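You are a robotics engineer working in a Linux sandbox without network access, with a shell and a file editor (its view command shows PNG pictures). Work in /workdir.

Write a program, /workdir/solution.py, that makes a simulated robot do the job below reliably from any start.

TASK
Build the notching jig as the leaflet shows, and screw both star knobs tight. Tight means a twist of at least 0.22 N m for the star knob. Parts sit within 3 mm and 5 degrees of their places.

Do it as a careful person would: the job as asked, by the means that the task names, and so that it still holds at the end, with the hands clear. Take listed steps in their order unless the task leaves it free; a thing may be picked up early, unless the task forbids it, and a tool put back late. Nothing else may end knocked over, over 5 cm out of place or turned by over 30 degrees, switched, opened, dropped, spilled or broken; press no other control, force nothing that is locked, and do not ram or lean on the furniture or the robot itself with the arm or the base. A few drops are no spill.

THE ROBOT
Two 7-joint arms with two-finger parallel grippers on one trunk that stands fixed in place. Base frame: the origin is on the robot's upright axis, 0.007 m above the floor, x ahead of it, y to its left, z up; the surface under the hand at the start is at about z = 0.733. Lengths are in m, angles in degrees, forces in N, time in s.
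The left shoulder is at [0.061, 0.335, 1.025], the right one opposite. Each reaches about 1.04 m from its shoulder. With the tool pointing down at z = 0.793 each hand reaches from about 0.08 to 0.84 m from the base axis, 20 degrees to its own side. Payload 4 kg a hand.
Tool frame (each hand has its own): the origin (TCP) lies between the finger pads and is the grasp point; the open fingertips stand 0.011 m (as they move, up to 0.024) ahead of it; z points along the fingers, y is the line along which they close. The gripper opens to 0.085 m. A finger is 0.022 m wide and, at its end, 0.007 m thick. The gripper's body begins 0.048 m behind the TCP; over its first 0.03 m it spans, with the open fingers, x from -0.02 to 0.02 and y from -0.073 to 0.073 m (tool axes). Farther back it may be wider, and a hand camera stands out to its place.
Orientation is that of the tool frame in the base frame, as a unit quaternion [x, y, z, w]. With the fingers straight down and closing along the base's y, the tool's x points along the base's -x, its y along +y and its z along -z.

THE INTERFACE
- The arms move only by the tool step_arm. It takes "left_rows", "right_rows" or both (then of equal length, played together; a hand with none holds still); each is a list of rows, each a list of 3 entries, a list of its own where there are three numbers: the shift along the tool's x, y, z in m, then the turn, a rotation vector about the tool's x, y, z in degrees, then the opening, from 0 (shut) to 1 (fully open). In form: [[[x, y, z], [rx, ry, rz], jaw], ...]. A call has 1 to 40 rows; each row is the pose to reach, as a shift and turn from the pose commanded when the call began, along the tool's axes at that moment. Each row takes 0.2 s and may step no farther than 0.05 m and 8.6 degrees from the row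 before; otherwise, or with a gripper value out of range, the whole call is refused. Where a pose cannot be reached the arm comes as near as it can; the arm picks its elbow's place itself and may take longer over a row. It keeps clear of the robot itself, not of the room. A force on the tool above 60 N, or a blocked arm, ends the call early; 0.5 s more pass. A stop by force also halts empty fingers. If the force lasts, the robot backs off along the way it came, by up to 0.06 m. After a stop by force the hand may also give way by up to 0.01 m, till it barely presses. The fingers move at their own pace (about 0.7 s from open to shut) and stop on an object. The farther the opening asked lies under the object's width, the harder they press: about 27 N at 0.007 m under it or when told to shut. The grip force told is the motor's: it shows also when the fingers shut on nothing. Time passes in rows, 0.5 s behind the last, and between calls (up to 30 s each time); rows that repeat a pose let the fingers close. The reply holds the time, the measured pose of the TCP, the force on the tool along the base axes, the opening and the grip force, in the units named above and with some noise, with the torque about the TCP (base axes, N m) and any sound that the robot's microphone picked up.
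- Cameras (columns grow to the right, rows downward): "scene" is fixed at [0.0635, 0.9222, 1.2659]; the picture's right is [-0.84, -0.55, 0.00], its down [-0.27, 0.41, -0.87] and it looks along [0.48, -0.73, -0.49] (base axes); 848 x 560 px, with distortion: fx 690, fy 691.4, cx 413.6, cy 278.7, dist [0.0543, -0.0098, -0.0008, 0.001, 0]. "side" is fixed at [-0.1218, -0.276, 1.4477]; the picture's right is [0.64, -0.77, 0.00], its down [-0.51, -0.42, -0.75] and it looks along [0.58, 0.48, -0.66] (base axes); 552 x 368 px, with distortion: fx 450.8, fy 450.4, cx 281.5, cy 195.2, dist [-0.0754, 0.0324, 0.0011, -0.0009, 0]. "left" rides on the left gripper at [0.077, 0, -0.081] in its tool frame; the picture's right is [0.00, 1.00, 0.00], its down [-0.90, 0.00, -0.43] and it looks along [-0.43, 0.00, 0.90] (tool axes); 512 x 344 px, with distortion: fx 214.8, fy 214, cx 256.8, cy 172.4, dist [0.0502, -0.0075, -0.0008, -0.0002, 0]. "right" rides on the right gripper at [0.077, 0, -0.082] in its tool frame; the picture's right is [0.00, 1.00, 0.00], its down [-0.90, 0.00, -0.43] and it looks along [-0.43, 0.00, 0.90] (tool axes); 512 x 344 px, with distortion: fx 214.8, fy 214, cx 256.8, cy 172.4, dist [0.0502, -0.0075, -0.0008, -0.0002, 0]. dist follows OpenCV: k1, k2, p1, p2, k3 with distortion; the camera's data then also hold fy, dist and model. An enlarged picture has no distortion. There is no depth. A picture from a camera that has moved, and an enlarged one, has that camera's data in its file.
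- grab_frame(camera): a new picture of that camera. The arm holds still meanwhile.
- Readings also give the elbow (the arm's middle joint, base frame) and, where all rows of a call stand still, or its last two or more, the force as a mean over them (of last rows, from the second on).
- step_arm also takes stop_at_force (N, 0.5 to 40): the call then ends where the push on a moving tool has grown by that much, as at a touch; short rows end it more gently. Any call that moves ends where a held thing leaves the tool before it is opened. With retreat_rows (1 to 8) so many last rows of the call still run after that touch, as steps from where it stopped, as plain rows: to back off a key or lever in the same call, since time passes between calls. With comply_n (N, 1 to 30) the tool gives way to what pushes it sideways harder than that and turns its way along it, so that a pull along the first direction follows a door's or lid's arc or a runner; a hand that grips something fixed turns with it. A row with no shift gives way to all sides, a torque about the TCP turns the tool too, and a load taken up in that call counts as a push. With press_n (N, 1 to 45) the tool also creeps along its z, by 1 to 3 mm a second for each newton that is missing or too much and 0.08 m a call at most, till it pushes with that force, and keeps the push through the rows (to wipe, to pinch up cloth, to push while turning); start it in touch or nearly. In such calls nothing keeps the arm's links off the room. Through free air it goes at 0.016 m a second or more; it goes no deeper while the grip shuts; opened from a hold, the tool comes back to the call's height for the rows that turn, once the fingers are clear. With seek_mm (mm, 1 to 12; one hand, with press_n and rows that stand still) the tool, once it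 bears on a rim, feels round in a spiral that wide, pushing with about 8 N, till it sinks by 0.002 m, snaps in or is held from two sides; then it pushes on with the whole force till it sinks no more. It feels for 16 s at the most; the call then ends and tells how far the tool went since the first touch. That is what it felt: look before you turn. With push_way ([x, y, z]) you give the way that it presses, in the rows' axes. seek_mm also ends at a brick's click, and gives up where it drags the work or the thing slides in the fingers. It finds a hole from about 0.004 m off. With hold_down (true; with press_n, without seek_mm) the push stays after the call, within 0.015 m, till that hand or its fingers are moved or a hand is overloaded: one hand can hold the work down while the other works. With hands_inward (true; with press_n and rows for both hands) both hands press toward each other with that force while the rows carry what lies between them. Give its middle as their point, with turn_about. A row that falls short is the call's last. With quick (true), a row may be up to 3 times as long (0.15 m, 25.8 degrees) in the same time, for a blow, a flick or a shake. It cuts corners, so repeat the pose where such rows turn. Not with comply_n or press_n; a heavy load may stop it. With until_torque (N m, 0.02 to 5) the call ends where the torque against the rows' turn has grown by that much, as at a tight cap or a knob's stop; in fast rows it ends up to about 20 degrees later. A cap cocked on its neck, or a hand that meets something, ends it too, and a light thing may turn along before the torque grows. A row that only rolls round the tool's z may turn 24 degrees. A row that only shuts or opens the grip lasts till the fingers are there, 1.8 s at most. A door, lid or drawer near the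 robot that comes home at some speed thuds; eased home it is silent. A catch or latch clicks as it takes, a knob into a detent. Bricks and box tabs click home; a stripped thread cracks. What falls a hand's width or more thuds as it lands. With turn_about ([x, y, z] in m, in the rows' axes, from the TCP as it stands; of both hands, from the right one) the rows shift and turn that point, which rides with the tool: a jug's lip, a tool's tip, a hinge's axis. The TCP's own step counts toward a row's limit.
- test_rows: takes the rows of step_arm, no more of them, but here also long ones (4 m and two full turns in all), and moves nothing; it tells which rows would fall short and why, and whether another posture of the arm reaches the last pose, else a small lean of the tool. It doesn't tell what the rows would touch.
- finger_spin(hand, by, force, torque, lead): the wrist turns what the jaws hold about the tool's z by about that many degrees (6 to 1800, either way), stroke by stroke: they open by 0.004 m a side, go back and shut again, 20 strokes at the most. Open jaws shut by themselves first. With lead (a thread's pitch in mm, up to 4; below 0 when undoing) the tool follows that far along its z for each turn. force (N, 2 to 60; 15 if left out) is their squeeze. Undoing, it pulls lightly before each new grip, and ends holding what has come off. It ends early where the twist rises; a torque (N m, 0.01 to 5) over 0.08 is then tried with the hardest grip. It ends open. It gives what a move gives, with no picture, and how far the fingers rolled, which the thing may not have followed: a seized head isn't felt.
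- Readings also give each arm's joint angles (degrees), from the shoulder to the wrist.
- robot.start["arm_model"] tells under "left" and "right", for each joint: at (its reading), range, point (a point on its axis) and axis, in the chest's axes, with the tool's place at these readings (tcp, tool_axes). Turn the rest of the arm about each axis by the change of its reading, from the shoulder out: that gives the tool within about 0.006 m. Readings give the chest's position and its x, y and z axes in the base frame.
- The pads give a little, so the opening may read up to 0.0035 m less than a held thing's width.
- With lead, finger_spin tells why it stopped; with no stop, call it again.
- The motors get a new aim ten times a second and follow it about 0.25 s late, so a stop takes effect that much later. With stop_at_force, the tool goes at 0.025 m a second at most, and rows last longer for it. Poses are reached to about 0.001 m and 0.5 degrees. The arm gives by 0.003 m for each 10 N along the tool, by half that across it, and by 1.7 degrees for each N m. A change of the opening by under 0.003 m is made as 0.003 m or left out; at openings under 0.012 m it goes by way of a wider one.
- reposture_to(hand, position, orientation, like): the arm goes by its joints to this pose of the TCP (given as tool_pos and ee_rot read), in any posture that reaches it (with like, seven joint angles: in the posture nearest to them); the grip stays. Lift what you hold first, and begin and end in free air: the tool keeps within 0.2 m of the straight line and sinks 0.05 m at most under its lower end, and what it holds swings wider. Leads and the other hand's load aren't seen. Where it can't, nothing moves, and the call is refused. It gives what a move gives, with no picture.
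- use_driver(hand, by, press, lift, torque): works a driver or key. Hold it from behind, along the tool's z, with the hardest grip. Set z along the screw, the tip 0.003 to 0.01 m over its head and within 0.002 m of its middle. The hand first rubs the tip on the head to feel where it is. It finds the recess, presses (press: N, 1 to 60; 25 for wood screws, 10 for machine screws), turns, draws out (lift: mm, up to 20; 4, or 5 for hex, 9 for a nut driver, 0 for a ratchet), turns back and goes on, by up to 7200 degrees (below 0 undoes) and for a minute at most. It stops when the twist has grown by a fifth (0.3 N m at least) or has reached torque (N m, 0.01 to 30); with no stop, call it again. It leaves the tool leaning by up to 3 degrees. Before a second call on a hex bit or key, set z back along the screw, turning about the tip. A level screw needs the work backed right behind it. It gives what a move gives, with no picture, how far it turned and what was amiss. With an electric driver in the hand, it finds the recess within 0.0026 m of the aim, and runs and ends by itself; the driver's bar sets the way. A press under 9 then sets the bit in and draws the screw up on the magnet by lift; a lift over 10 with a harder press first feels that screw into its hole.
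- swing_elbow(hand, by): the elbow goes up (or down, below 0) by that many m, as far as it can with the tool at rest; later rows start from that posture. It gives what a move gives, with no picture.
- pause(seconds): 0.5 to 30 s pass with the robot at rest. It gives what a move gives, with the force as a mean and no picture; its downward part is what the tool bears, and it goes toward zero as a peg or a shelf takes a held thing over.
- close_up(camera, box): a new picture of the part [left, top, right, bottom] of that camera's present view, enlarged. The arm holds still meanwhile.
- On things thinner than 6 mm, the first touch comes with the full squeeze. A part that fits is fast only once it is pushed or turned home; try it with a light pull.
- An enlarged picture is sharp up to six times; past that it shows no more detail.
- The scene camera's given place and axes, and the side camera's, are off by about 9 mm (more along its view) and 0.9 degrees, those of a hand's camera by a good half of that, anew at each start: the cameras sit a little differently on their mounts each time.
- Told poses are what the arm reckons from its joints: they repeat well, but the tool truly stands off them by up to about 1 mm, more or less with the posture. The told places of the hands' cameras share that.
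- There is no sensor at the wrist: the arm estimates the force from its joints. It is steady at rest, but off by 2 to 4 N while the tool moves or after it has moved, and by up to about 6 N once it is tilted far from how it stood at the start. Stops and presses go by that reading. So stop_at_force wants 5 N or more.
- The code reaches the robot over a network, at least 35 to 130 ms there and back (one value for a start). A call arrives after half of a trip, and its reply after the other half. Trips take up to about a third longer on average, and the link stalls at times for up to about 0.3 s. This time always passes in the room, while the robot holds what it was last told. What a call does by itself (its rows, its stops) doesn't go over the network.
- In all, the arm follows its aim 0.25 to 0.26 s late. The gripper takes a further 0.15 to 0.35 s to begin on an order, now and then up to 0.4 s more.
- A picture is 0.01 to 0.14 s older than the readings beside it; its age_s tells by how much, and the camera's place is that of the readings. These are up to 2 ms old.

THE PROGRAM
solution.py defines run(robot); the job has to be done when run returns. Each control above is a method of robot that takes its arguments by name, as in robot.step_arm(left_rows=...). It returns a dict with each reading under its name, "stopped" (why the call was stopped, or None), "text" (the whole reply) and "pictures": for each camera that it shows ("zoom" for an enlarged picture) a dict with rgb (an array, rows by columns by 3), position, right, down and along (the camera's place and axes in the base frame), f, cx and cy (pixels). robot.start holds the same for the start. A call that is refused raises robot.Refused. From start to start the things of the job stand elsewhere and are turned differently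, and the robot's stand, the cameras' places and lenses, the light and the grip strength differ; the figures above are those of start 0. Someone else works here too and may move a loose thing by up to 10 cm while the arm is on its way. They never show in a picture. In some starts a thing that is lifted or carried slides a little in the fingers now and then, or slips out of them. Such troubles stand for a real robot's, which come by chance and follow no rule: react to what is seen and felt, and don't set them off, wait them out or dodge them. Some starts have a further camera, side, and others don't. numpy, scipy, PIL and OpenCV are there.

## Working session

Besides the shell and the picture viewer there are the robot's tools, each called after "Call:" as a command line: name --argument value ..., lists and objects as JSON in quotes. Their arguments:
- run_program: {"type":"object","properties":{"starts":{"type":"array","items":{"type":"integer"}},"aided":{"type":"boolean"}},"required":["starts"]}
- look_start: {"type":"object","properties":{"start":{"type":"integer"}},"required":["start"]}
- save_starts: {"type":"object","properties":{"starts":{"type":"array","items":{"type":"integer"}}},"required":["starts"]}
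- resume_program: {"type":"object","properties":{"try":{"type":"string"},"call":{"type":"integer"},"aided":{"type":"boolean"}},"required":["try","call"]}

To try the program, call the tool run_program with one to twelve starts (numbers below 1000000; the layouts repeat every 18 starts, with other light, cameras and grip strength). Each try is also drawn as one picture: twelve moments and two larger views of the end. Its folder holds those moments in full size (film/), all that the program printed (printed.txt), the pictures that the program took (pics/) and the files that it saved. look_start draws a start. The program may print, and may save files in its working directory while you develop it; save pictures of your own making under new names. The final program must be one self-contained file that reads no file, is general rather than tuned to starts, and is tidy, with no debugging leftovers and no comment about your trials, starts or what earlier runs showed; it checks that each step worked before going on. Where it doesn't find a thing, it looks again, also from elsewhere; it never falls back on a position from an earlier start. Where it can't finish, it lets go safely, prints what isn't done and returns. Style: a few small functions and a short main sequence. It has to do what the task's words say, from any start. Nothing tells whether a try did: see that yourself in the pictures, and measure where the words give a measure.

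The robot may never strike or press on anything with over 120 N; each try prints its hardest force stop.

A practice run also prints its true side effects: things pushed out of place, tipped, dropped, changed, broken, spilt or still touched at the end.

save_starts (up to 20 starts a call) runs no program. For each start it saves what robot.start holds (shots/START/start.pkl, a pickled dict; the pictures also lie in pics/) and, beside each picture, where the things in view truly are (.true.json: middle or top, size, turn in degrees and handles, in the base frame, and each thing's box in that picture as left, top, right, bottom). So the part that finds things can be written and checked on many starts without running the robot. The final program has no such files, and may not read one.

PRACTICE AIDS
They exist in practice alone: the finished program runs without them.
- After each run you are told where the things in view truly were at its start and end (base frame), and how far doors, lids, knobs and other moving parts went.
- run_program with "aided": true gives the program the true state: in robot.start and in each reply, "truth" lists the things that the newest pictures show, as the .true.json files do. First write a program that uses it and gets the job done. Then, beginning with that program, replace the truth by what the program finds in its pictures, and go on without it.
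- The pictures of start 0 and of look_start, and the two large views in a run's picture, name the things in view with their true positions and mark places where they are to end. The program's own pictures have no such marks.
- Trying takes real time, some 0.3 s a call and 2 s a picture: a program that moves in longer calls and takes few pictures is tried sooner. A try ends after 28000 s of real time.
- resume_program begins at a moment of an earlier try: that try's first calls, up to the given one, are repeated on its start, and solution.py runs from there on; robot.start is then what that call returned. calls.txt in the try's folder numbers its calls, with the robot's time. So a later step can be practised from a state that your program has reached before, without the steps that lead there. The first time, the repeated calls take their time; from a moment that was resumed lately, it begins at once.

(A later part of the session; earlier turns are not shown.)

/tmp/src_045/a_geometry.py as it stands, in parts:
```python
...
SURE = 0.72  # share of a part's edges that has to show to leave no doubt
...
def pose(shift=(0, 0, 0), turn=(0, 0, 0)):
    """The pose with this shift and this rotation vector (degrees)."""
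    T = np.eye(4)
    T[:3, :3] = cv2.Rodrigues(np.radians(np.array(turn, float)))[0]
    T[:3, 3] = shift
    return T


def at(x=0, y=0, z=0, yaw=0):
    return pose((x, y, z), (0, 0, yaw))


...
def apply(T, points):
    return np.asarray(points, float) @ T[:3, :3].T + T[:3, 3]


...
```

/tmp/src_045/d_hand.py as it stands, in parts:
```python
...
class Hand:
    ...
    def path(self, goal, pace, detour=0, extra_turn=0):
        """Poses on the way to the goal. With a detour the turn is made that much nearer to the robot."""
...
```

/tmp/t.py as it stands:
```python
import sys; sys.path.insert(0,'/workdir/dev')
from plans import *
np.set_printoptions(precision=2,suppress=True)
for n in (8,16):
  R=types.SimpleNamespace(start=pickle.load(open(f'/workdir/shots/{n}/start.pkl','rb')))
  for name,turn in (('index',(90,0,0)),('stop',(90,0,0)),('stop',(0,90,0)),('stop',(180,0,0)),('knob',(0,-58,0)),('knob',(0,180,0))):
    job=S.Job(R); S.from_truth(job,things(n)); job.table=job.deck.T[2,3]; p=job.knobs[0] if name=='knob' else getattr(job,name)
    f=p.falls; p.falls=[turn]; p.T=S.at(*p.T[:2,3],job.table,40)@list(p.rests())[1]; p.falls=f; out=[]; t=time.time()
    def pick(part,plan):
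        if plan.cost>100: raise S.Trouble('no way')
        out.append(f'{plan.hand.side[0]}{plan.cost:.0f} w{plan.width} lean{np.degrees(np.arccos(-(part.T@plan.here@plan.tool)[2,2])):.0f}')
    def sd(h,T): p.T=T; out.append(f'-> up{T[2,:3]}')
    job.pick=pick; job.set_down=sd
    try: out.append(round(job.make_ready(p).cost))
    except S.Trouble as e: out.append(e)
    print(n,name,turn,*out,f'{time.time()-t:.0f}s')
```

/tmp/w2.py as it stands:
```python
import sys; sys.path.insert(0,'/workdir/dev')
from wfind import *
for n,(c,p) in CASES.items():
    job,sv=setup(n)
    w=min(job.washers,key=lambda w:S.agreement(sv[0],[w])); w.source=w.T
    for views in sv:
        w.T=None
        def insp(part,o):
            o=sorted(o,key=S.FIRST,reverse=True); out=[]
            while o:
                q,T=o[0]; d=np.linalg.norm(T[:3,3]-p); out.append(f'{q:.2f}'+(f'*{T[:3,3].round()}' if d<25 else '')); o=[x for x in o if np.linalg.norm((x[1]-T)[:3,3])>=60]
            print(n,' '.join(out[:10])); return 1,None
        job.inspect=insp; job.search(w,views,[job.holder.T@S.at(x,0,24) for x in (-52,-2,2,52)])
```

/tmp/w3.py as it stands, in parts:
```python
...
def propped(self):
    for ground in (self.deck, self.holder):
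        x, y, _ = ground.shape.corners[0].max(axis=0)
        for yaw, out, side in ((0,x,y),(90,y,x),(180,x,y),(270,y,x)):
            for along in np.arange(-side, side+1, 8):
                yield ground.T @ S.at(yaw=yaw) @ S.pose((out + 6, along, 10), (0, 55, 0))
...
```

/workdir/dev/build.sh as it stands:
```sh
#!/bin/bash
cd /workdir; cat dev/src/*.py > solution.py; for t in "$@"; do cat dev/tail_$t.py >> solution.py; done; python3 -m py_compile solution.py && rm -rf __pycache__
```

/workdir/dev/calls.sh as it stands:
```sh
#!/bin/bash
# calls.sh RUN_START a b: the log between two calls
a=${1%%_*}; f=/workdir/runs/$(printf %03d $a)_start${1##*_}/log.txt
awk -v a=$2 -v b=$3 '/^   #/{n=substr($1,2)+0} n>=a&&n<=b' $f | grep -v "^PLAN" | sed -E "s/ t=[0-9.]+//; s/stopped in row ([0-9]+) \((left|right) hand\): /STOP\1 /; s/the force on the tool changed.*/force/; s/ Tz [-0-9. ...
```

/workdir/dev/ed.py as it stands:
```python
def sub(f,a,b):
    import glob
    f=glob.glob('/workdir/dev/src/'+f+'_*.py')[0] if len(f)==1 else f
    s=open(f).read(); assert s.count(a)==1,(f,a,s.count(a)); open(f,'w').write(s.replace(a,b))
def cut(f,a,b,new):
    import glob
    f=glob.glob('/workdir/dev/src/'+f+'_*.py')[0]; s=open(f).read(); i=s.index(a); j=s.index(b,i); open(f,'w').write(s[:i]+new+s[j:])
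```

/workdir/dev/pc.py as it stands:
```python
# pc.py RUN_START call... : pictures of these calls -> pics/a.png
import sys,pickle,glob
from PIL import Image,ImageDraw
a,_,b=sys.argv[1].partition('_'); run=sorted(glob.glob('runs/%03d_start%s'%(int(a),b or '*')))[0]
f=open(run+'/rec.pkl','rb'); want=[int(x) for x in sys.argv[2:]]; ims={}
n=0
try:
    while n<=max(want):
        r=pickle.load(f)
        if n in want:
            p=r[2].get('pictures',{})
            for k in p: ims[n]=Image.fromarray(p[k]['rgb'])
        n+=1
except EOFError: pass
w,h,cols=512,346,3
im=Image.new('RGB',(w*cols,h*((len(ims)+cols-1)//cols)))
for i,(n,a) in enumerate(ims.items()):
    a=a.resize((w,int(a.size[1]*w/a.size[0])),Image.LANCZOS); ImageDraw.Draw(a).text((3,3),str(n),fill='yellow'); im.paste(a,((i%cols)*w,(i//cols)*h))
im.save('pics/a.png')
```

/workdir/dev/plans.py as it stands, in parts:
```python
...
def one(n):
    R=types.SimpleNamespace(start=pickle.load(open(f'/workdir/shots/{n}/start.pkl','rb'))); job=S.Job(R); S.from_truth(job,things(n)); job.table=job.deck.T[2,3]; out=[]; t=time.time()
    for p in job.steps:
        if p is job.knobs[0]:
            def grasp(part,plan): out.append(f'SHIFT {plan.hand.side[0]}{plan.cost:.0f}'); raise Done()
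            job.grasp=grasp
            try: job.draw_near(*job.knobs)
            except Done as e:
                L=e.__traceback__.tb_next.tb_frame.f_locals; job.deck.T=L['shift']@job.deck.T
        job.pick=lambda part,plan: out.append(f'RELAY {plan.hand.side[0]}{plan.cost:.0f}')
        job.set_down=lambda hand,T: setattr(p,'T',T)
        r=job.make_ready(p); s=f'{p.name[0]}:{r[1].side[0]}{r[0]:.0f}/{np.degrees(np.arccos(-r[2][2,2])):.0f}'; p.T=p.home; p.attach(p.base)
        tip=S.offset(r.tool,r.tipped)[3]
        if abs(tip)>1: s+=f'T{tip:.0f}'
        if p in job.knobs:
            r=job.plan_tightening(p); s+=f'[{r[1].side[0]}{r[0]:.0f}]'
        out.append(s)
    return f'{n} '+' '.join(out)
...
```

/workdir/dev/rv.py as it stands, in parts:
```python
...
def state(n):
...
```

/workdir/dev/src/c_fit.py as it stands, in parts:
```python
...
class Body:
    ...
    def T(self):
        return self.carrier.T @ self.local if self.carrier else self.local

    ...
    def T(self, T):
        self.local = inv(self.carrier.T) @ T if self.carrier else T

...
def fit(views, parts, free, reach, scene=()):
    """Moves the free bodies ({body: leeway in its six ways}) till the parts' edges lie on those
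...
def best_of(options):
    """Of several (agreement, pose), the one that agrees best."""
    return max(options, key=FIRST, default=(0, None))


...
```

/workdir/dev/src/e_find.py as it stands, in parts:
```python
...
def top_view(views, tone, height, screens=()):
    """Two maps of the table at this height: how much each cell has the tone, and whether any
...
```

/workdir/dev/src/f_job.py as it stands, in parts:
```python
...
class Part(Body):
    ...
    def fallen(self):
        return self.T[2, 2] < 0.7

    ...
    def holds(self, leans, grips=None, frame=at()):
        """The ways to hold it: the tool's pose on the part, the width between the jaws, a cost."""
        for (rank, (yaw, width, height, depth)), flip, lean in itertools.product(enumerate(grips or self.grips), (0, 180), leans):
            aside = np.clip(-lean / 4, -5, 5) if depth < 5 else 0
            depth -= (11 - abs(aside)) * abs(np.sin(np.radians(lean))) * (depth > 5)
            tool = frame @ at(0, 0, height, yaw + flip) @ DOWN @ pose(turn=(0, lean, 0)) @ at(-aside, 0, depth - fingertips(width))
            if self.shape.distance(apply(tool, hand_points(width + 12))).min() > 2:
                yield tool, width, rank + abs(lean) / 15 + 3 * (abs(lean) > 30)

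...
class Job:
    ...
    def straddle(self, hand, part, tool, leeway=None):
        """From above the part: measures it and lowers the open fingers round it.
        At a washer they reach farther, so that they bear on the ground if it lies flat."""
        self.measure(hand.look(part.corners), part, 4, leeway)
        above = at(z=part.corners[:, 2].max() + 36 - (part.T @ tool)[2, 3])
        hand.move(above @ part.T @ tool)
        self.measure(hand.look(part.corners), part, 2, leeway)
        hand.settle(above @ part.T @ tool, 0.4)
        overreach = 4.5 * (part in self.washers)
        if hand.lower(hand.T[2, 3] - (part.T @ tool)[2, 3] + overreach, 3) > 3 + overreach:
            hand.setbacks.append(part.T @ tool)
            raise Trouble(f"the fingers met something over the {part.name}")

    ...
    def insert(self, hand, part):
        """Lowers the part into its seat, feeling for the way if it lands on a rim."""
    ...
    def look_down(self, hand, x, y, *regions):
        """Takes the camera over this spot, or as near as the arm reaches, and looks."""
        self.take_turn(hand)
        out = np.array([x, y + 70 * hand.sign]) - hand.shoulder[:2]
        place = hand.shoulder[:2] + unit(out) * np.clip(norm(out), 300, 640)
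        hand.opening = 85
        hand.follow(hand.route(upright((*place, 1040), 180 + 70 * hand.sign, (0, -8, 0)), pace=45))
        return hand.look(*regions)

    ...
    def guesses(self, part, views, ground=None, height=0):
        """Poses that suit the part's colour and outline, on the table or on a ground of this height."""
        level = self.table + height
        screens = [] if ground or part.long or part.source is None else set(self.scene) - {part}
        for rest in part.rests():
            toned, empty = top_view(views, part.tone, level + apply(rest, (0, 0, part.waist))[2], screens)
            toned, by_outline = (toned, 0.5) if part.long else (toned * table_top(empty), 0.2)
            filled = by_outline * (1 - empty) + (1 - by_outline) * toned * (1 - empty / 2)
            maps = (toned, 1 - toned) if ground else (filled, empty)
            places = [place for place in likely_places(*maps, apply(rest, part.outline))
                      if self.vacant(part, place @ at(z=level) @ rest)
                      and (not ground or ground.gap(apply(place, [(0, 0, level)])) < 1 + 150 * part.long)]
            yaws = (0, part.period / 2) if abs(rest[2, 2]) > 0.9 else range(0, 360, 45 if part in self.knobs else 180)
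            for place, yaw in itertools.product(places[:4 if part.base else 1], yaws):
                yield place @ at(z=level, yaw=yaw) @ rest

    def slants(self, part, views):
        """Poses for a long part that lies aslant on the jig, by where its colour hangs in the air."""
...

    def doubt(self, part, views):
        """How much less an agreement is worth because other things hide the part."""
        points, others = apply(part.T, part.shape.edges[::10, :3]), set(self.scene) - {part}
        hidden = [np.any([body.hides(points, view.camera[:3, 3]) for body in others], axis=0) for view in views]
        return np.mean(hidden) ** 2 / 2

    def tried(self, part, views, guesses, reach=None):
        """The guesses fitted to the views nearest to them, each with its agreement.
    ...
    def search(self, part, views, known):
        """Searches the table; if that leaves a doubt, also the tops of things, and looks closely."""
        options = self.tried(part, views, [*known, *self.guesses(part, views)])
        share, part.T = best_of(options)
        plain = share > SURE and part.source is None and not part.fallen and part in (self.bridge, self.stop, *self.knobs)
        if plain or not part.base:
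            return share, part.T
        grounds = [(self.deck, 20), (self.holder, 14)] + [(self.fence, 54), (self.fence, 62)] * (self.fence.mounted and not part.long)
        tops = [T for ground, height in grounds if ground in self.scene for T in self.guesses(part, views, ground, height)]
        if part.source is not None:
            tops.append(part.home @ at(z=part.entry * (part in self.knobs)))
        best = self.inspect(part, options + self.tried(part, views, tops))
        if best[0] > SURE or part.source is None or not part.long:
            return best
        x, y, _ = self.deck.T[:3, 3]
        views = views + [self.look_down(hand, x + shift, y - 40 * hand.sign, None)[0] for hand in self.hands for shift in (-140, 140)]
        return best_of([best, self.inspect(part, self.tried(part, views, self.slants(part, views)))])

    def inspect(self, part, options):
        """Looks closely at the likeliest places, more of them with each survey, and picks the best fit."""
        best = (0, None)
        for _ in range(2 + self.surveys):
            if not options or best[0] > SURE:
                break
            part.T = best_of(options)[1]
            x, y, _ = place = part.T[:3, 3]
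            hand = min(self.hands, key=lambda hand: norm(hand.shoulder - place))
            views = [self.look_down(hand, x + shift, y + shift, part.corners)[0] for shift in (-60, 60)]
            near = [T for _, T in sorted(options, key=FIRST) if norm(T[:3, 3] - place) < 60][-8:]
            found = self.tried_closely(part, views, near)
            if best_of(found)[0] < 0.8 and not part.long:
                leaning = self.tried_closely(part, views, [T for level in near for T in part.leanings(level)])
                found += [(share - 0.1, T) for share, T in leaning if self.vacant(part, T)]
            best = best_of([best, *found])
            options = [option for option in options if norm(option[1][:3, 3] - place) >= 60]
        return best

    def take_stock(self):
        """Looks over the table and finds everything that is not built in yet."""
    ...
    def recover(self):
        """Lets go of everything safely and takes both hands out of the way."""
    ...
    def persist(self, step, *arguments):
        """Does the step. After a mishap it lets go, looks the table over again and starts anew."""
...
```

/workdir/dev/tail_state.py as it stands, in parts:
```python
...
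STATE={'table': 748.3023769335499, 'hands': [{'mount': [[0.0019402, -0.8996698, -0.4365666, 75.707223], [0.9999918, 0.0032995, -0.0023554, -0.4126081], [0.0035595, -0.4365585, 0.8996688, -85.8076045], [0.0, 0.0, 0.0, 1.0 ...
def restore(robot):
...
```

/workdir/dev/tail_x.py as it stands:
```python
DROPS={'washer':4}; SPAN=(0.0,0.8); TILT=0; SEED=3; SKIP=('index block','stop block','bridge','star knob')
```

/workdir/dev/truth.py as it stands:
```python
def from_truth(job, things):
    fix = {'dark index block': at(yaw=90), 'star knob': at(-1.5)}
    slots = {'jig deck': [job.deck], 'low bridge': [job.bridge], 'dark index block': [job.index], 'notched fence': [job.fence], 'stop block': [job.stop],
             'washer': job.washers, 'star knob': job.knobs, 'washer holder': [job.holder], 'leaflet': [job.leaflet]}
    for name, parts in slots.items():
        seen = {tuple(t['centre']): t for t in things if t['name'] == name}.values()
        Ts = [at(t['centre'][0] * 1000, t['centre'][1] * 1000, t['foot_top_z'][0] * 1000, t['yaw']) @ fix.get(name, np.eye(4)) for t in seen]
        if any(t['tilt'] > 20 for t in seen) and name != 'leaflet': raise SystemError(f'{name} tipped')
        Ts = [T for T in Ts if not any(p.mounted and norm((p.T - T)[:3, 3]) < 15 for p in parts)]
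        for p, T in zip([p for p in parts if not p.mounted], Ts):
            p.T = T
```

```bash
cd /workdir && cat > /tmp/e.py <<'E'
import sys; sys.path.insert(0,'/workdir/dev')
from ed import *
sub('f','''        """The ways to hold it: the tool's pose on the part, the width between the jaws, a cost."""''',
'''        """The ways to hold it: the tool's pose on the part, the width between the jaws, a cost.
        Leaning fingers have to reach well past a thin part."""''')
sub('f','''            aside = np.clip(-lean / 4, -5, 5) if depth < 5 else 0
            depth -= (11 - abs(aside)) * abs(np.sin(np.radians(lean))) * (depth > 5)
''','''            if lean and depth < 4:
                aside, depth = np.clip(-lean / 4, -5, 5), 4
            else:
                aside, depth = 0, depth - 11 * abs(np.sin(np.radians(lean)))
''')
sub('f','''        At a washer they reach farther, so that they bear on the ground if it lies flat."""''','''        Square to a washer they go farther, so that they bear on the ground if it lies flat."""''')
sub('f','overreach = 4.5 * (part in self.washers)','overreach = 4.5 * (part in self.washers and tool[2, 2] < -0.999)')
sub('f','return self.T[2, 2] < 0.7','return bool(self.falls) and self.T[2, 2] < 0.7')
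sub('f','''    def doubt(self, part, views):''','''    def propped(self):
        """Poses for a washer that leans on the deck or on the holder, where it mirrors the table's colour."""
        for ground in {self.deck, self.holder}.intersection(self.scene):
            x, y, _ = ground.outline.max(axis=0)
            for yaw, out, half in ((0, x, y), (90, y, x), (180, x, y), (270, y, x)):
                for along in np.arange(-half, half + 1, 8):
                    yield ground.T @ at(yaw=yaw) @ pose((out + 6, along, 10), (0, 55, 0))

    def doubt(self, part, views):''')
sub('f','''        if best[0] > SURE or part.source is None or not part.long:
            return best
''','''        if best[0] > SURE or part.source is None or not (part.long or part in self.washers):
            return best
''')
sub('f','''        return best_of([best, self.inspect(part, self.tried(part, views, self.slants(part, views)))])''',
'''        aslant = self.slants(part, views) if part.long else self.propped()
        return best_of([best, self.inspect(part, self.tried(part, views, aslant))])''')
sub('f','''        screens = [] if ground or part.long or part.source is None else set(self.scene) - {part}
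''','''        screens = [body for body in self.scene if body not in (part, ground) and body.T[2, 3] > level - 10]
''')
sub('f','''top_view(views, part.tone, level + apply(rest, (0, 0, part.waist))[2], screens)''','''top_view(views, part.tone, level + apply(rest, (0, 0, part.waist))[2], screens * lost)''')
sub('f','''        level = self.table + height
''','''        level, lost = self.table + height, part.source is not None and not part.long
''')
E
python3 /tmp/e.py; cat dev/tail_r.py dev/tail_state.py dev/state.py | cut -c1-220; sed -i 's/^for n,(c,p) in CASES.items/for n,(c,p) in CASES.items/' /tmp/w2.py; python3 /tmp/w2.py 46_59 44_58 44_59
```

```text
def run(robot):
    job = restore(robot); job.calibrated = True
    job.recover(); job.take_stock()
    job.persist(job.mount, job.washers[1]); print('OK')

from numpy import array
STATE={'table': 748.3023769335499, 'hands': [{'mount': [[0.0019402, -0.8996698, -0.4365666, 75.707223], [0.9999918, 0.0032995, -0.0023554, -0.4126081], [0.0035595, -0.4365585, 0.8996688, -85.8076045], [0.0, 0.0, 0.0, 1.0
def restore(robot):
    robot.start.setdefault('arm_model', STATE['model'])
    robot.start['pictures'] = {s: dict(h['lens'], rgb=np.zeros((344, 512, 3), np.uint8)) for s, h in zip(('left', 'right'), STATE['hands'])}
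    job = Job(Spy(robot)); job.table = STATE['table']; A = lambda T: None if T is None else np.array(T)
    every = [job.deck, job.holder, job.leaflet, *job.steps, *job.hands, None]
    for h, s in zip(job.hands, STATE['hands']): h.mount.T, h.told_mount, h.opening, h.load = A(s['mount']), A(s['told']), s['opening'], every[s['load']]
    for b, s in zip(every, STATE['parts']): b.local, b.carrier, b.seat, b.source = A(s[0]), every[s[1]], A(s[2]), A(s[3])
    return job
"""state.py RUN CALL: writes dev/tail_state.py with restore(robot) -> job as it was after that call."""
import sys; sys.path.insert(0,'/workdir/dev')
from replay import *
n,call=sys.argv[1],int(sys.argv[2])
run,recs=records(n); S=load(run+'/solution.py'); R=Fake(recs[:call+1]); jobs=[]
init=S.Job.__init__
def i(self,r): init(self,r); jobs.append(self)
S.Job.__init__=i; os.chdir('/tmp/rp')
try: S.run(R)
except Done: pass
job=jobs[0]; L=lambda T: None if T is None else np.round(T,7).tolist()
every=[job.deck,job.holder,job.leaflet,*job.steps,*job.hands,None]
st=dict(table=float(job.table),hands=[dict(mount=L(h.mount.T),told=L(h.told_mount),opening=float(h.opening),load=every.index(h.load),lens={k:v for k,v in h.lens.items() if k!='rgb'}) for h in job.hands],
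   model=recs[0][2]['arm_model'], parts=[(L(b.local),every.index(b.carrier),L(b.seat),L(b.source)) for b in every[:-3]])
open('/workdir/dev/tail_state.py','w').write(f'''
from numpy import array
STATE={st!r}
def restore(robot):
    robot.start.setdefault('arm_model', STATE['model'])
    robot.start['pictures'] = {{s: dict(h['lens'], rgb=np.zeros((344, 512, 3), np.uint8)) for s, h in zip(('left', 'right'), STATE['hands'])}}
    job = Job(Spy(robot)); job.table = STATE['table']; A = lambda T: None if T is None else np.array(T)
    every = [job.deck, job.holder, job.leaflet, *job.steps, *job.hands, None]
    for h, s in zip(job.hands, STATE['hands']): h.mount.T, h.told_mount, h.opening, h.load = A(s['mount']), A(s['told']), s['opening'], every[s['load']]
    for b, s in zip(every, STATE['parts']): b.local, b.carrier, b.seat, b.source = A(s[0]), every[s[1]], A(s[2]), A(s[3])
    return job
''')
46_59 0.65*[731. 210. 769.] 0.53 0.50 0.49 0.43 0.39 0.36 0.31 0.31 0.17
46_59 0.73*[730. 210. 769.] 0.49 0.44 0.42 0.42 0.35 0.35 0.33 0.29 0.18
44_58 0.74*[530. 123. 799.] 0.64 0.38 0.36 0.33 0.33 0.11
44_58 0.69*[531. 123. 799.] 0.59 0.43 0.38 0.36 0.26 0.23 0.21 0.15
44_59 0.60*[755. 107. 749.] 0.58 0.45 0.44 0.41 0.40 0.38 0.38 0.33 0.29
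44_59 0.74*[756. 107. 749.] 0.45 0.43 0.42 0.39 0.34 0.33 0.33 0.32 0.29
```

```bash
cd /workdir && python3 - <<'E'
import sys; sys.path.insert(0,'/workdir/dev')
from ed import *
sub('f','for ground in {self.deck, self.holder}.intersection(self.scene):','for ground in (body for body in self.scene if body in (self.deck, self.holder)):')
E
cat > dev/states.sh <<'E'
#!/bin/bash
# states.sh RUN:CALL... -> dev/tail_state.py, choosing the state by the resumed tool position
cd /workdir; echo "from numpy import array; STATES=[]" > /tmp/multi.py
for a in "$@"; do python3 dev/state.py ${a%%:*} ${a##*:} > /dev/null || echo "failed $a"; grep "^STATE=" dev/tail_state.py >> /tmp/multi.py; echo "STATES.append(STATE)" >> /tmp/multi.py; done
sed -n '/^def restore/,$p' dev/tail_state.py | sed "1a\    STATE = min(STATES, key=lambda s: abs(s['time'] - robot.start['time']))" >> /tmp/multi.py; (echo; cat /tmp/multi.py) > dev/tail_state.py
E
chmod +x dev/states.sh; sed -i "s/st=dict(table=/st=dict(time=recs[call][2]['time'],table=/" dev/state.py
cat > dev/tail_r.py <<'E'

def run(robot):
    job = restore(robot); job.calibrated = True
    job.recover(); job.take_stock()
    job.persist(job.mount, job.washers[0]); print('OK')
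ATTEMPTS = 4
E
time dev/states.sh 46_33:232 44_29:300 44_26:321 46_59:268; dev/build.sh log state r
```

```text
real	8m46.195s
user	8m30.201s
sys	0m21.559s
```

Call:
resume_program --try "046_start33" --call 232

```text
start 33: the program ran to its end; ended at 658 s after 75 calls; force stops 0; side effects: none; picture: runs/047_start33/film.png
truly, at the start (base frame, m): jig deck middle [0.37, 0.169, 0.77], turned -93.0 degrees; low bridge middle [0.47, 0.528, 0.752], turned 1.0 degrees; dark index block middle [0.699, -0.096, 0.742], turned -46.0 degrees; notched fence middle [0.518, 0.281, 0.764], turned 91.0 degrees; stop block middle [0.555, -0.014, 0.757], turned -3.0 degrees; washer middle [0.514, -0.106, 0.759], turned -100.0 degrees; washer middle [0.504, -0.159, 0.759], turned -100.0 degrees; star knob middle [0.379, -0.15, 0.746], turned -11.0 degrees; star knob middle [0.299, -0.095, 0.746], turned 38.0 degrees; washer holder middle [0.505, -0.158, 0.748], turned -100.0 degrees; leaflet middle [0.767, 0.18, 0.866], turned -90.0 degrees
truly, at the end (base frame, m): jig deck middle [0.376, 0.153, 0.77], turned -96.0 degrees; low bridge middle [0.47, 0.528, 0.752], turned 1.0 degrees; dark index block middle [0.699, -0.096, 0.742], turned -46.0 degrees; notched fence middle [0.433, 0.148, 0.784], turned -96.0 degrees; stop block middle [0.555, -0.014, 0.757], turned -3.0 degrees; washer middle [0.514, -0.106, 0.759], turned -100.0 degrees; washer middle [0.445, 0.271, 0.797], turned 75.0 degrees; star knob middle [0.379, -0.15, 0.746], turned -11.0 degrees; star knob middle [0.299, -0.095, 0.746], turned 38.0 degrees; leaflet middle [0.767, 0.18, 0.866], turned -90.0 degrees; dark wedge middle [0.282, 0.596, 0.777], turned -84.0 degrees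; wedge holder middle [0.279, 0.626, 0.748], turned -84.0 degrees; dark wedge middle [0.276, 0.656, 0.777], turned -84.0 degrees
OK
```

Call:
resume_program --try "044_start29" --call 300

```text
start 29: the program crashed; ended at 1530 s after 294 calls; force stops 0; side effects: none; picture: runs/048_start29/film.png
truly, at the start (base frame, m): jig deck middle [0.408, 0.181, 0.772], turned 94.0 degrees; low bridge middle [0.37, 0.462, 0.755], turned -176.0 degrees; dark index block middle [0.368, -0.059, 0.745], turned 9.0 degrees; notched fence middle [0.353, 0.363, 0.767], turned 7.0 degrees; stop block middle [0.566, 0.273, 0.76], turned -142.0 degrees; washer middle [0.55, -0.052, 0.761], turned -92.0 degrees; washer middle [0.549, -0.106, 0.761], turned -92.0 degrees; star knob middle [0.425, -0.067, 0.748], turned 72.0 degrees; star knob middle [0.292, 0.003, 0.748], turned -163.0 degrees; leaflet middle [0.735, 0.142, 0.869], turned -84.0 degrees; washer holder middle [0.549, -0.104, 0.75], turned -92.0 degrees; dark wedge middle [0.281, 0.622, 0.78], turned -85.0 degrees
truly, at the end (base frame, m): jig deck middle [0.408, 0.181, 0.772], turned 94.0 degrees; low bridge middle [0.37, 0.462, 0.755], turned -176.0 degrees; dark index block middle [0.368, -0.059, 0.745], turned 9.0 degrees; notched fence middle [0.35, 0.176, 0.787], turned 94.0 degrees; stop block middle [0.566, 0.273, 0.76], turned -142.0 degrees; washer middle [0.55, -0.052, 0.761], turned -92.0 degrees; washer middle [0.398, 0.024, 0.747], turned -179.0 degrees; star knob middle [0.425, -0.067, 0.748], turned 72.0 degrees; star knob middle [0.292, 0.003, 0.748], turned -163.0 degrees; dark wedge middle [0.281, 0.622, 0.78], turned -85.0 degrees; dark wedge middle [0.276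, 0.681, 0.78], turned -85.0 degrees; wedge holder middle [0.278, 0.652, 0.751], turned -85.0 degrees
@ 61 Trouble: the washer was not found
@ 134 Trouble: the washer was not found
@ 204 Trouble: the washer was not found
@ 293 Trouble: the washer was not found
Traceback (most recent call last):
  File "solution.py", line 1648, in run
    job.persist(job.mount, job.washers[0]); print('OK')
    ~~~~~~~~~~~^^^^^^^^^^^^^^^^^^^^^^^^^^^
  File "solution.py", line 1521, in persist
    raise Trouble(f"it did not work in {ATTEMPTS} attempts")
<run_path>.Trouble: it did not work in 4 attempts
```

Call:
resume_program --try "044_start26" --call 321

```text
start 26: the program ran to its end; ended at 822 s after 77 calls; force stops 0; side effects: none; picture: runs/049_start26/film.png
truly, at the start (base frame, m): jig deck middle [0.425, 0.105, 0.785], turned -174.0 degrees; low bridge middle [0.502, 0.452, 0.767], turned -12.0 degrees; dark index block middle [0.375, -0.027, 0.757], turned 69.0 degrees; notched fence middle [0.485, 0.278, 0.779], turned -9.0 degrees; stop block middle [0.393, -0.237, 0.772], turned 125.0 degrees; washer middle [0.511, -0.084, 0.774], turned -53.0 degrees; washer middle [0.544, -0.127, 0.774], turned -53.0 degrees; star knob middle [0.393, -0.126, 0.761], turned 143.0 degrees; star knob middle [0.556, -0.255, 0.761], turned -62.0 degrees; washer holder middle [0.543, -0.126, 0.763], turned -53.0 degrees; leaflet middle [0.828, 0.201, 0.881], turned -85.0 degrees
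truly, at the end (base frame, m): jig deck middle [0.424, 0.105, 0.785], turned -174.0 degrees; low bridge middle [0.502, 0.452, 0.767], turned -12.0 degrees; dark index block middle [0.375, -0.027, 0.757], turned 69.0 degrees; notched fence middle [0.43, 0.048, 0.799], turned -174.0 degrees; stop block middle [0.393, -0.237, 0.772], turned 125.0 degrees; washer middle [0.555, 0.06, 0.812], turned -44.0 degrees; washer middle [0.543, -0.129, 0.774], turned -51.0 degrees; star knob middle [0.393, -0.126, 0.761], turned 143.0 degrees; star knob middle [0.556, -0.255, 0.761], turned -62.0 degrees; washer holder middle [0.542, -0.128, 0.763], turned -51.0 degrees; leaflet middle [0.828, 0.201, 0.881], turned -85.0 degrees
OK
```

Call:
resume_program --try "046_start59" --call 268

```text
start 59: the program crashed; ended at 1446 s after 353 calls; force stops 0; side effects: none; picture: runs/050_start59/film.png
truly, at the start (base frame, m): jig deck middle [0.673, 0.183, 0.786], turned -105.0 degrees; low bridge middle [0.618, 0.527, 0.768], turned -162.0 degrees; dark index block middle [0.537, -0.044, 0.758], turned 24.0 degrees; notched fence middle [0.669, 0.392, 0.78], turned 3.0 degrees; stop block middle [0.564, -0.223, 0.773], turned -139.0 degrees; washer middle [0.774, -0.047, 0.775], turned -97.0 degrees; washer middle [0.767, -0.1, 0.775], turned -97.0 degrees; star knob middle [0.48, 0.261, 0.762], turned -19.0 degrees; star knob middle [0.549, -0.137, 0.762], turned -81.0 degrees; washer holder middle [0.768, -0.098, 0.764], turned -97.0 degrees
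truly, at the end (base frame, m): jig deck middle [0.631, 0.167, 0.786], turned -105.0 degrees; low bridge middle [0.618, 0.527, 0.768], turned -162.0 degrees; dark index block middle [0.537, -0.044, 0.758], turned 24.0 degrees; notched fence middle [0.687, 0.151, 0.8], turned -105.0 degrees; stop block middle [0.564, -0.223, 0.773], turned -139.0 degrees; washer middle [0.774, -0.047, 0.775], turned -97.0 degrees; washer middle [0.731, 0.195, 0.761], turned 30.0 degrees; star knob middle [0.48, 0.261, 0.762], turned -19.0 degrees; star knob middle [0.549, -0.137, 0.762], turned -81.0 degrees; dark wedge middle [0.506, 0.63, 0.793], turned -84.0 degrees; dark wedge middle [0.5, 0.69, 0.793], turned -84.0 degrees; wedge holder middle [0.503, 0.66, 0.764], turned -84.0 degrees
@ 98 Trouble: the washer was not found
@ 172 Trouble: the washer was not found
@ 256 Trouble: the washer was not found
@ 352 Trouble: the washer was not found
Traceback (most recent call last):
  File "solution.py", line 1648, in run
    job.persist(job.mount, job.washers[0]); print('OK')
    ~~~~~~~~~~~^^^^^^^^^^^^^^^^^^^^^^^^^^^
  File "solution.py", line 1521, in persist
    raise Trouble(f"it did not work in {ATTEMPTS} attempts")
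<run_path>.Trouble: it did not work in 4 attempts
```

```bash
cd /workdir && dev/calls.sh 48_29 0 134 130 | grep -B3 "CLOSELY washer.*\[\(39\|40\).\. [23][0-9]\." | grep -v "^--" | cut -c1-130 | head -24; echo; grep "CLOSELY washer\|DRAG\|TROUBLE" runs/050_start59/log.txt | grep "\[7[23].\. [12]..\.\|DRAG\|TROUBLE" | cut -c1-100
```

```text
 tried washer 3 0.13[361. 46. 798.][-0. -0. 1.] 0.04[397. 39. 757.][0. 0. 1.]
 CLOSELY washer 3 0.16[361. 46. 798.][-0. -0. 1.]
 tried washer 18 0.24[399. 33. 757.][0.62 0.49 0.61] 0.21[399. 31. 754.][-0.34 0.68 0.64]
 CLOSELY washer 18 0.28[399. 31. 754.][-0.34 0.68 0.64]
 #48 step l 13r [-223.02 405.3 19.92] [-6.3 5.3 -39.8] -> [339. 37.1 1040.1] F [0.1, -0.4, -0.5] w 85.3 0.0 q [21, 14, -38, 96, 16
 #50 step l 6r [154.43 71.72 17.6] [0.1 -0.2 -0.2] -> [461.7 157.9 1039.6] F [0.4, 0.7, -2.0] w 85.3 0.1 q [2, 16, -30, 92, 13, 68
 tried washer 8 0.40[404. 31. 752.][-0.95 -0.06 0.29] 0.35[409. 34. 756.][-0.93 -0.05 0.36]
 CLOSELY washer 8 0.38[404. 31. 752.][-0.95 -0.06 0.29]
 tried washer 48 0.51[400. 28. 746.][-0.97 -0.01 0.23] 0.43[400. 28. 746.][-0.78 -0.58 0.24]
 CLOSELY washer 48 0.39[409. 30. 743.][-0.73 -0.62 0.28]
 #123 step l 13r [-226.1 403.15 20.93] [-6.3 5.3 -39.7] -> [335.7 37.5 1038.9] F [0.6, 2.2, -1.7] w 85.3 0.0 q [22, 13, -36, 96, 1
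 #125 step l 6r [154.72 72.05 16.48] [0.2 -0.1 -0.2] -> [458.2 158.2 1039.6] F [0.9, 0.2, -1.5] w 85.3 0.1 q [3, 15, -29, 93, 12, 
 tried washer 8 0.34[403. 32. 755.][-0.94 -0.05 0.34] 0.29[385. 33. 757.][-0.91 0.11 0.4]
 CLOSELY washer 8 0.39[403. 32. 755.][-0.94 -0.05 0.34]

  CLOSELY washer 2 0.83[731. 209. 769.][-0.  0.  1.]
DRAG ['washer'] call 28
  CLOSELY washer 8 0.38[725. 189. 767.][-0.95  0.06  0.31]
  CLOSELY washer 48 0.40[729. 200. 768.][-0.98 -0.    0.2 ]
TROUBLE the washer was not found 98
  CLOSELY washer 3 0.20[720. 274. 811.][-0. -0.  1.]
  CLOSELY washer 8 0.27[733. 217. 754.][-0.98 -0.04  0.18]
  CLOSELY washer 48 0.47[728. 193. 755.][-0.99 -0.    0.11]
TROUBLE the washer was not found 172
  CLOSELY washer 12 0.28[738. 275. 760.][-0.35 -0.01  0.94]
TROUBLE the washer was not found 256
  CLOSELY washer 48 0.49[732. 204. 760.][-0.98  0.01  0.2 ]
  CLOSELY washer 8 0.24[728. 214. 772.][-0.98  0.    0.2 ]
TROUBLE the washer was not found 352
```

```bash
cd /workdir && python3 - <<'E'
import sys; sys.path.insert(0,'/workdir/dev')
from ed import *
sub('f','''            x, y, _ = place = part.T[:3, 3]
''','''            place, (x, y, _) = apply(part.T, [(0, 0, 0), (0, 0, 220 * (part in self.washers))])
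''')
sub('f','''        """Looks closely at the likeliest places, more of them with each survey, and picks the best fit."""''',
'''        """Looks closely at the likeliest places, more of them with each survey, and picks the best fit.
        A washer is looked at from the side that it faces."""''')
sub('/workdir/dev/tail_r.py',"    job.persist(job.mount, job.washers[0]); print('OK')","    with suppress(Trouble): job.persist(job.mount, job.washers[0]); print('OK')")
E
dev/build.sh log state r
```

```text
(no output)
```

Call:
resume_program --try "044_start29" --call 300

```text
start 29: the program ran to its end; ended at 1383 s after 249 calls; force stops 0; side effects: none; picture: runs/051_start29/film.png
truly, at the start (base frame, m): jig deck middle [0.408, 0.181, 0.772], turned 94.0 degrees; low bridge middle [0.37, 0.462, 0.755], turned -176.0 degrees; dark index block middle [0.368, -0.059, 0.745], turned 9.0 degrees; notched fence middle [0.353, 0.363, 0.767], turned 7.0 degrees; stop block middle [0.566, 0.273, 0.76], turned -142.0 degrees; washer middle [0.55, -0.052, 0.761], turned -92.0 degrees; washer middle [0.549, -0.106, 0.761], turned -92.0 degrees; star knob middle [0.425, -0.067, 0.748], turned 72.0 degrees; star knob middle [0.292, 0.003, 0.748], turned -163.0 degrees; leaflet middle [0.735, 0.142, 0.869], turned -84.0 degrees; washer holder middle [0.549, -0.104, 0.75], turned -92.0 degrees; dark wedge middle [0.281, 0.622, 0.78], turned -85.0 degrees
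truly, at the end (base frame, m): jig deck middle [0.408, 0.181, 0.772], turned 94.0 degrees; low bridge middle [0.37, 0.462, 0.755], turned -176.0 degrees; dark index block middle [0.368, -0.059, 0.745], turned 9.0 degrees; notched fence middle [0.35, 0.176, 0.787], turned 94.0 degrees; stop block middle [0.566, 0.273, 0.76], turned -142.0 degrees; washer middle [0.55, -0.052, 0.761], turned -92.0 degrees; washer middle [0.398, 0.024, 0.747], turned -179.0 degrees; star knob middle [0.425, -0.067, 0.748], turned 72.0 degrees; star knob middle [0.292, 0.003, 0.748], turned -163.0 degrees; dark wedge middle [0.281, 0.622, 0.78], turned -85.0 degrees; dark wedge middle [0.276, 0.681, 0.78], turned -85.0 degrees; wedge holder middle [0.278, 0.652, 0.751], turned -85.0 degrees
@ 60 Trouble: the washer was not found
@ 128 Trouble: the left hand's move ended early (out of reach)
@ 164 Trouble: the left hand's move ended early (out of reach)
@ 248 Trouble: the left hand's move ended early (out of reach)
```

```bash
cd /workdir && dev/calls.sh 51_29 44 60 175 | grep -v "tried" | head -14; dev/calls.sh 51_29 126 128 200;  dev/calls.sh 51_29 162 164 200; python3 dev/pc.py 51_29 49 51 53
```

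```text
 #45 step r 8r [116.39 -214.4 37.63] [-0.4 0.4 0.] -> [513.6 115.7 1039.4] F [0.4, -0.2, 0.1] w 85.3 0.1 q [36, 48, -36, 41, 32, 92, -128] 
INSPECT [washer] call 46
 #47 step r 10r [325.72 -58.17 21.64] [0.2 0.1 -0.4] -> [681. -170.2 1041.2] F [-0.1, 0.2, -0.3] w 85.3 0.2 q [2, 47, -40, 44, 32, 89, -98] 
 #49 step r 4r [-63.7 -0.93 -2.01] [0.1 -0.3 0.3] -> [658.6 -109.9 1041.2] F [1.8, 1.6, -0.1] w 85.3 0.2 q [8, 46, -38, 45, 31, 88, -104] 
 CLOSELY washer 8 0.45[590. -41. 745.][-0.98 -0.01 -0.2]
 CLOSELY washer 48 0.42[587. -35. 746.][-0.88 0.08 -0.47]
 #51 repo r -> [330.3 -499.6 1060.4] F [0.5, 0.3, 0.8] w 85.3 0.1 q [-34, 2, -2, 102, 0, 76, 2] 
 #52 step l 16r [-266.7 594.25 20.76] [-5.9 5. -40.1] -> [396. -148.1 1038.5] F [-0.9, -0.2, -2.1] w 85.3 0.1 q [46, 39, -28, 57, 25, 85, -139] 
 #53 step l 1r [-0. -0. 0.] [0. -0. 0.] -> [396.1 -147.8 1038.7] F [-0.8, 0.0, -1.7] w 85.3 0.0 q [46, 39, -28, 57, 25, 85, -139] 
 #55 step l 6r [151.68 68.12 14.71] [-0.3 -0. -0.] -> [512.4 -28.7 1040.4] F [1.6, -0.4, -2.0] w 85.3 0.1 q [27, 36, -29, 61, 23, 82, -123] 
 CLOSELY washer 8 0.43[398. 27. 745.][-0.84 -0.01 0.54]
 CLOSELY washer 48 0.45[399. 27. 746.][-0.73 0.48 0.49]
 #57 step l 6r [-146.81 -4.62 -7.56] [-0.4 -0. -0.1] -> [457.8 -164.9 1039.9] F [-0.1, 0.5, -0.8] w 85.3 0.1 q [46, 46, -25, 41, 25, 91, -132] 
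 #59 step l 6r [153.23 70.09 16.58] [0.1 0.2 -0.] -> [577.2 -44.1 1040.2] F [1.6, 0.3, -1.4] w 85.3 0.1 q [29, 46, -27, 43, 24, 89, -117] 
 #126 step l 6r [154.23 73. 16.94] [-0. -0.2 -0.2] -> [482.3 -29.9 1040.6] F [0.1, -0.4, -0.4] w 85.3 0.0 q [27, 34, -31, 67, 23, 80, -126] 
 tried washer 8 0.30[398. 29. 739.][-0.89 0.01 0.45] 0.25[402. 29. 735.][-0.95 -0.12 0.29]
 CLOSELY washer 8 0.50[398. 29. 739.][-0.89 0.01 0.45]
 tried washer 48 0.56[406. 30. 749.][-1. -0.03 -0.07] 0.54[422. 35. 745.][-0.82 0.57 0.02]
 CLOSELY washer 48 0.51[406. 30. 749.][-1. -0.03 -0.07]
 #128 step l 12r [-87.86 -428.18 -60.63] [-0. -0.2 -0.2] -> [60.7 33.1 1039.7] F [1.6, 1.0, -2.6] w 85.3 0.2 q [50, 2, -49, 107, 10, 73, -172] 
TROUBLE the left hands move ended early (out of reach) 128
RECOVER [] call 128
 #162 step l 6r [154.2 72.69 16.61] [-0.3 -0. 0.1] -> [316. 725.5 1040.3] F [-0.4, 0.9, -0.9] w 85.3 0.1 q [-101, 59, -105, 82, 58, 99, -60] 
 tried washer 2 0.07[261. 595. 737.][-0. 0. 1.] 0.06[261. 595. 737.][-0. 0. 1.]
 CLOSELY washer 2 0.09[261. 595. 737.][-0. 0. 1.]
 tried washer 12 0.17[262. 601. 760.][-0.73 -0.19 0.65] 0.16[262. 601. 760.][-0.74 -0.15 0.66]
 CLOSELY washer 12 0.20[262. 601. 760.][-0.73 -0.19 0.65]
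 #164 step l 16r [-695.95 -10.98 -35.2] [0.2 -0. -0.] -> [171.6 349.6 1040.3] F [1.5, 0.5, -1.9] w 85.3 0.0 q [-64, -38, -12, 129, -14, 84, -15] 
TROUBLE the left hands move ended early (out of reach) 164
RECOVER [] call 164Traceback (most recent call last):
    fh = fp.fileno()
         ^^^^^^^^^
AttributeError: '_idat' object has no attribute 'fileno'

During handling of the above exception, another exception occurred:

Traceback (most recent call last):
  File "/workdir/dev/pc.py", line 19, in <module>
    im.save('pics/a.png')
    ~~~~~~~^^^^^^^^^^^^^^
ValueError: cannot write empty image
```

```bash
cd /workdir && python3 dev/pc.py 51_29 54 56 125 127 48 50
```

```text
(no output)
```

View /workdir/pics/a.png

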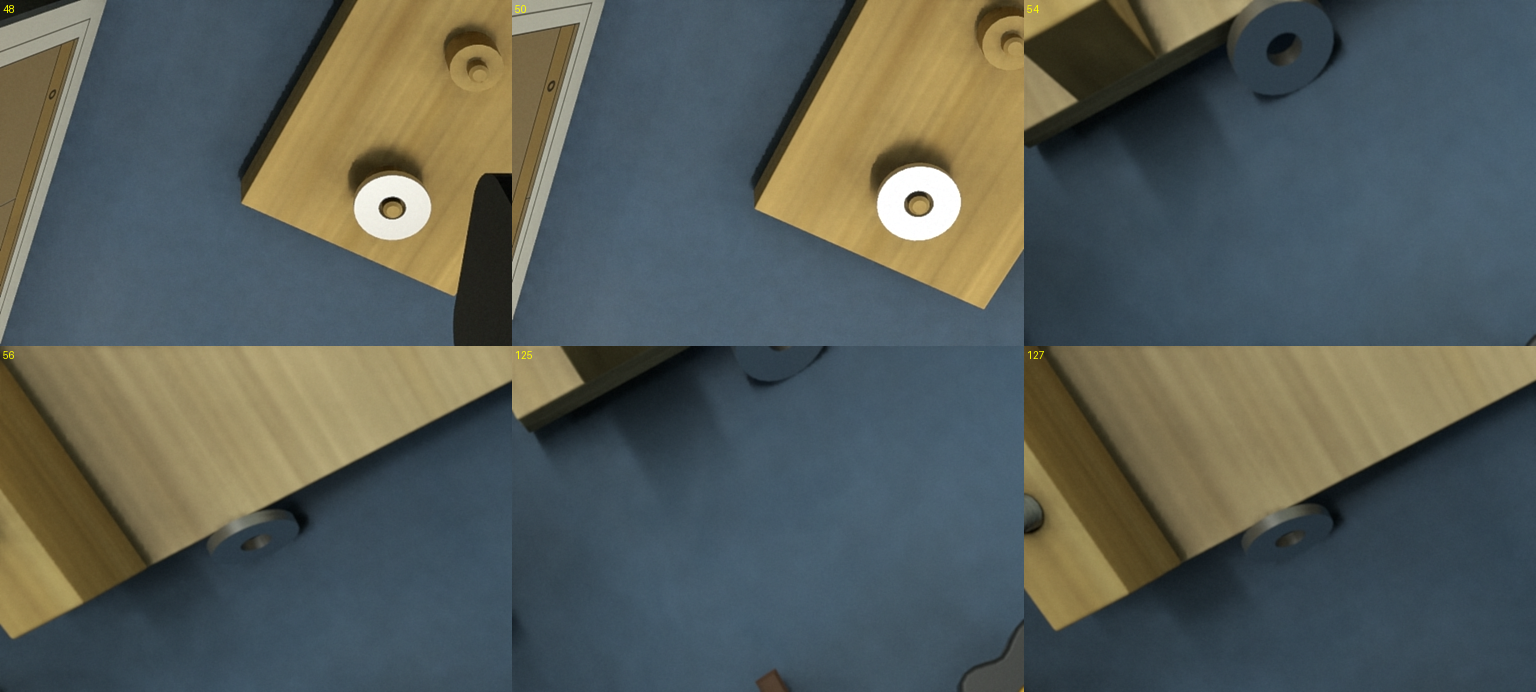

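```bash
cd /workdir && python3 - <<'E'
import sys; sys.path.insert(0,'/workdir/dev')
from ed import *
sub('f','''            place, (x, y, _) = apply(part.T, [(0, 0, 0), (0, 0, 220 * (part in self.washers))])
''','''            x, y, _ = place = part.T[:3, 3]
''')
sub('f','''picks the best fit.
        A washer is looked at from the side that it faces."""''','''picks the best fit."""''')
sub('f','out = np.array([x, y + 70 * hand.sign])','out = np.array([max(x, 290), y + 70 * hand.sign])')
sub('f','''"""Searches the table; if that leaves a doubt, also the tops of things, and looks closely."""''','''"""Searches the table; if that leaves a doubt, also the tops and sides of things, and looks closely."""''')
E
echo "DROPS={'washer':4}; SPAN=(0.0,0.6); TILT=0; SEED=5; SKIP=('index block','stop block','bridge','star knob')" > dev/tail_x.py; dev/build.sh log drop x; python3 dev/plans.py > /tmp/plans_d.txt 2>&1; diff /tmp/plans_c.txt /tmp/plans_d.txt | cut -c1-200 | head -12
```

```text
1c1
< 0 i:r4/0 f:l3/0 w:r0/0 w:l1/10 s:l0/0[r1] s:l1/0[l1] s:l1/10 b:l1/0
---
> 0 i:r4/0 f:l3/0 w:r0/0 w:l2/10 s:l0/0[r1] s:l1/0[l1] s:l1/10 b:l1/0
3,6c3,6
< 2 i:l4/0 f:l0/0 w:l3/30 w:r2/20 SHIFT l1 s:l1/0[l3] s:l0/0[r1] s:l2/20 b:l0/0
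< 3 i:l4/0 f:l5/0T-7 w:l1/10 w:r0/0 SHIFT l0 s:l0/0[l9] RELAY r2 s:r0/0[r1] s:r1/10 b:l0/0
< 4 i:l4/0 f:l0/0 w:l1/10 w:r0/0 s:l0/0[l0] s:r0/0[r0] s:r0/0 b:l1/0
< 5 i:l4/10 f:l1/0 w:l3/30 w:r2/20 SHIFT l2 s:l0/0[l1] s:l1/0[r2] s:l2/20 b:l1/0
---
> 2 i:l4/0 f:l0/0 w:l4/30 w:r3/20 SHIFT l1 s:l1/0[l3] s:l0/0[r1] s:l2/20 b:l0/0
> 3 i:l4/0 f:l5/0T-7 w:l2/10 w:r0/0 SHIFT l0 s:l0/0[l9] RELAY r2 s:r0/0[r1] s:r1/10 b:l0/0
```

```bash
cd /workdir && grep -n "knobs\[0\]" dev/plans.py | cut -c1-160; sed -i 's/is job.knobs\[0\]/is job.washers[0]/' dev/plans.py; python3 dev/plans.py 2>&1 | tee /tmp/plans_d.txt
```

```text
9:        if p is job.knobs[0]:
0 i:r4/0 f:l3/0 w:r0/0 w:l2/10 s:l0/0[r1] s:l1/0[l1] s:l1/10 b:l1/0
1 i:l4/0 f:l0/0 w:r0/0 w:r0/0 s:l0/0[r1] s:r0/0[r1] s:r0/0 b:l0/0
2 i:l4/0 f:l0/0 SHIFT l1 w:l4/30 w:r3/20 s:l1/0[l3] s:l0/0[r1] s:l2/20 b:l0/0
3 i:l4/0 f:l5/0T-7 SHIFT l0 w:l2/10 w:r0/0 s:l0/0[l9] RELAY r2 s:r0/0[r1] s:r1/10 b:l0/0
4 i:l4/0 f:l0/0 w:l1/0 w:r0/0 s:l0/0[l0] s:r0/0[r0] s:r0/0 b:l1/0
5 i:l4/10 f:l1/0 SHIFT l2 w:l4/30 w:r3/20 s:l0/0[l1] s:l1/0[r2] s:l2/20 b:l1/0
6 i:r4/0 f:l1/10 w:l1/0 w:r0/0 s:l0/0[l0] s:r0/0[r1] s:l0/0 b:l1/10
7 i:r4/0 f:l1/0 w:l0/0 w:r1/0 s:l0/0[r2] s:r0/0[r2] s:l0/0 b:l1/10
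8 i:l4/0 f:l0/0 w:l0/0 w:r0/0 s:l0/0[r1] s:r0/0[r1] s:l0/0 b:l0/0
9 i:l4/0 f:l0/0 w:r0/0 w:r0/0 s:r0/0[l1] s:l0/0[l1] s:l0/0 b:l1/0
10 i:l4/0 f:l2/20 SHIFT l0 w:l1/0 w:r0/0 s:l0/0[l0] s:l0/0[r1] s:l0/0 b:l1/10
11 i:r4/0 f:l2/10 w:r0/0 w:l1/0 s:l0/0[r0] s:l0/0[l0] s:l0/0 b:l1/10
12 i:l4/0 f:l1/0 w:r0/0 w:l0/0 s:l0/0[l1] s:l0/0[l1] s:l0/0 b:l1/0
13 i:l4/0 f:l1/0 w:r1/0 w:r0/0 s:r1/0[l0] s:l0/0[r0] s:l1/0 b:l0/0
14 i:l4/0 f:l0/0 w:r1/0 w:r0/0 s:r1/0[r2] s:r0/0[r1] s:r0/0 b:l0/0
15 i:r5/10 f:l0/0 w:l1/0 w:r0/0 s:l0/0[l0] s:l0/0[r1] s:l0/0 b:l1/10
16 i:l4/0 f:l2/10 SHIFT l0 w:r2/10 w:l2/10 s:l0/0[l1] s:l0/0[l1] s:l0/0 b:l7/40
17 i:l4/10 f:l2/0 w:r0/0 w:r3/20 s:r0/0[r1] s:l2/0[l3] s:r0/0 b:l1/0
```

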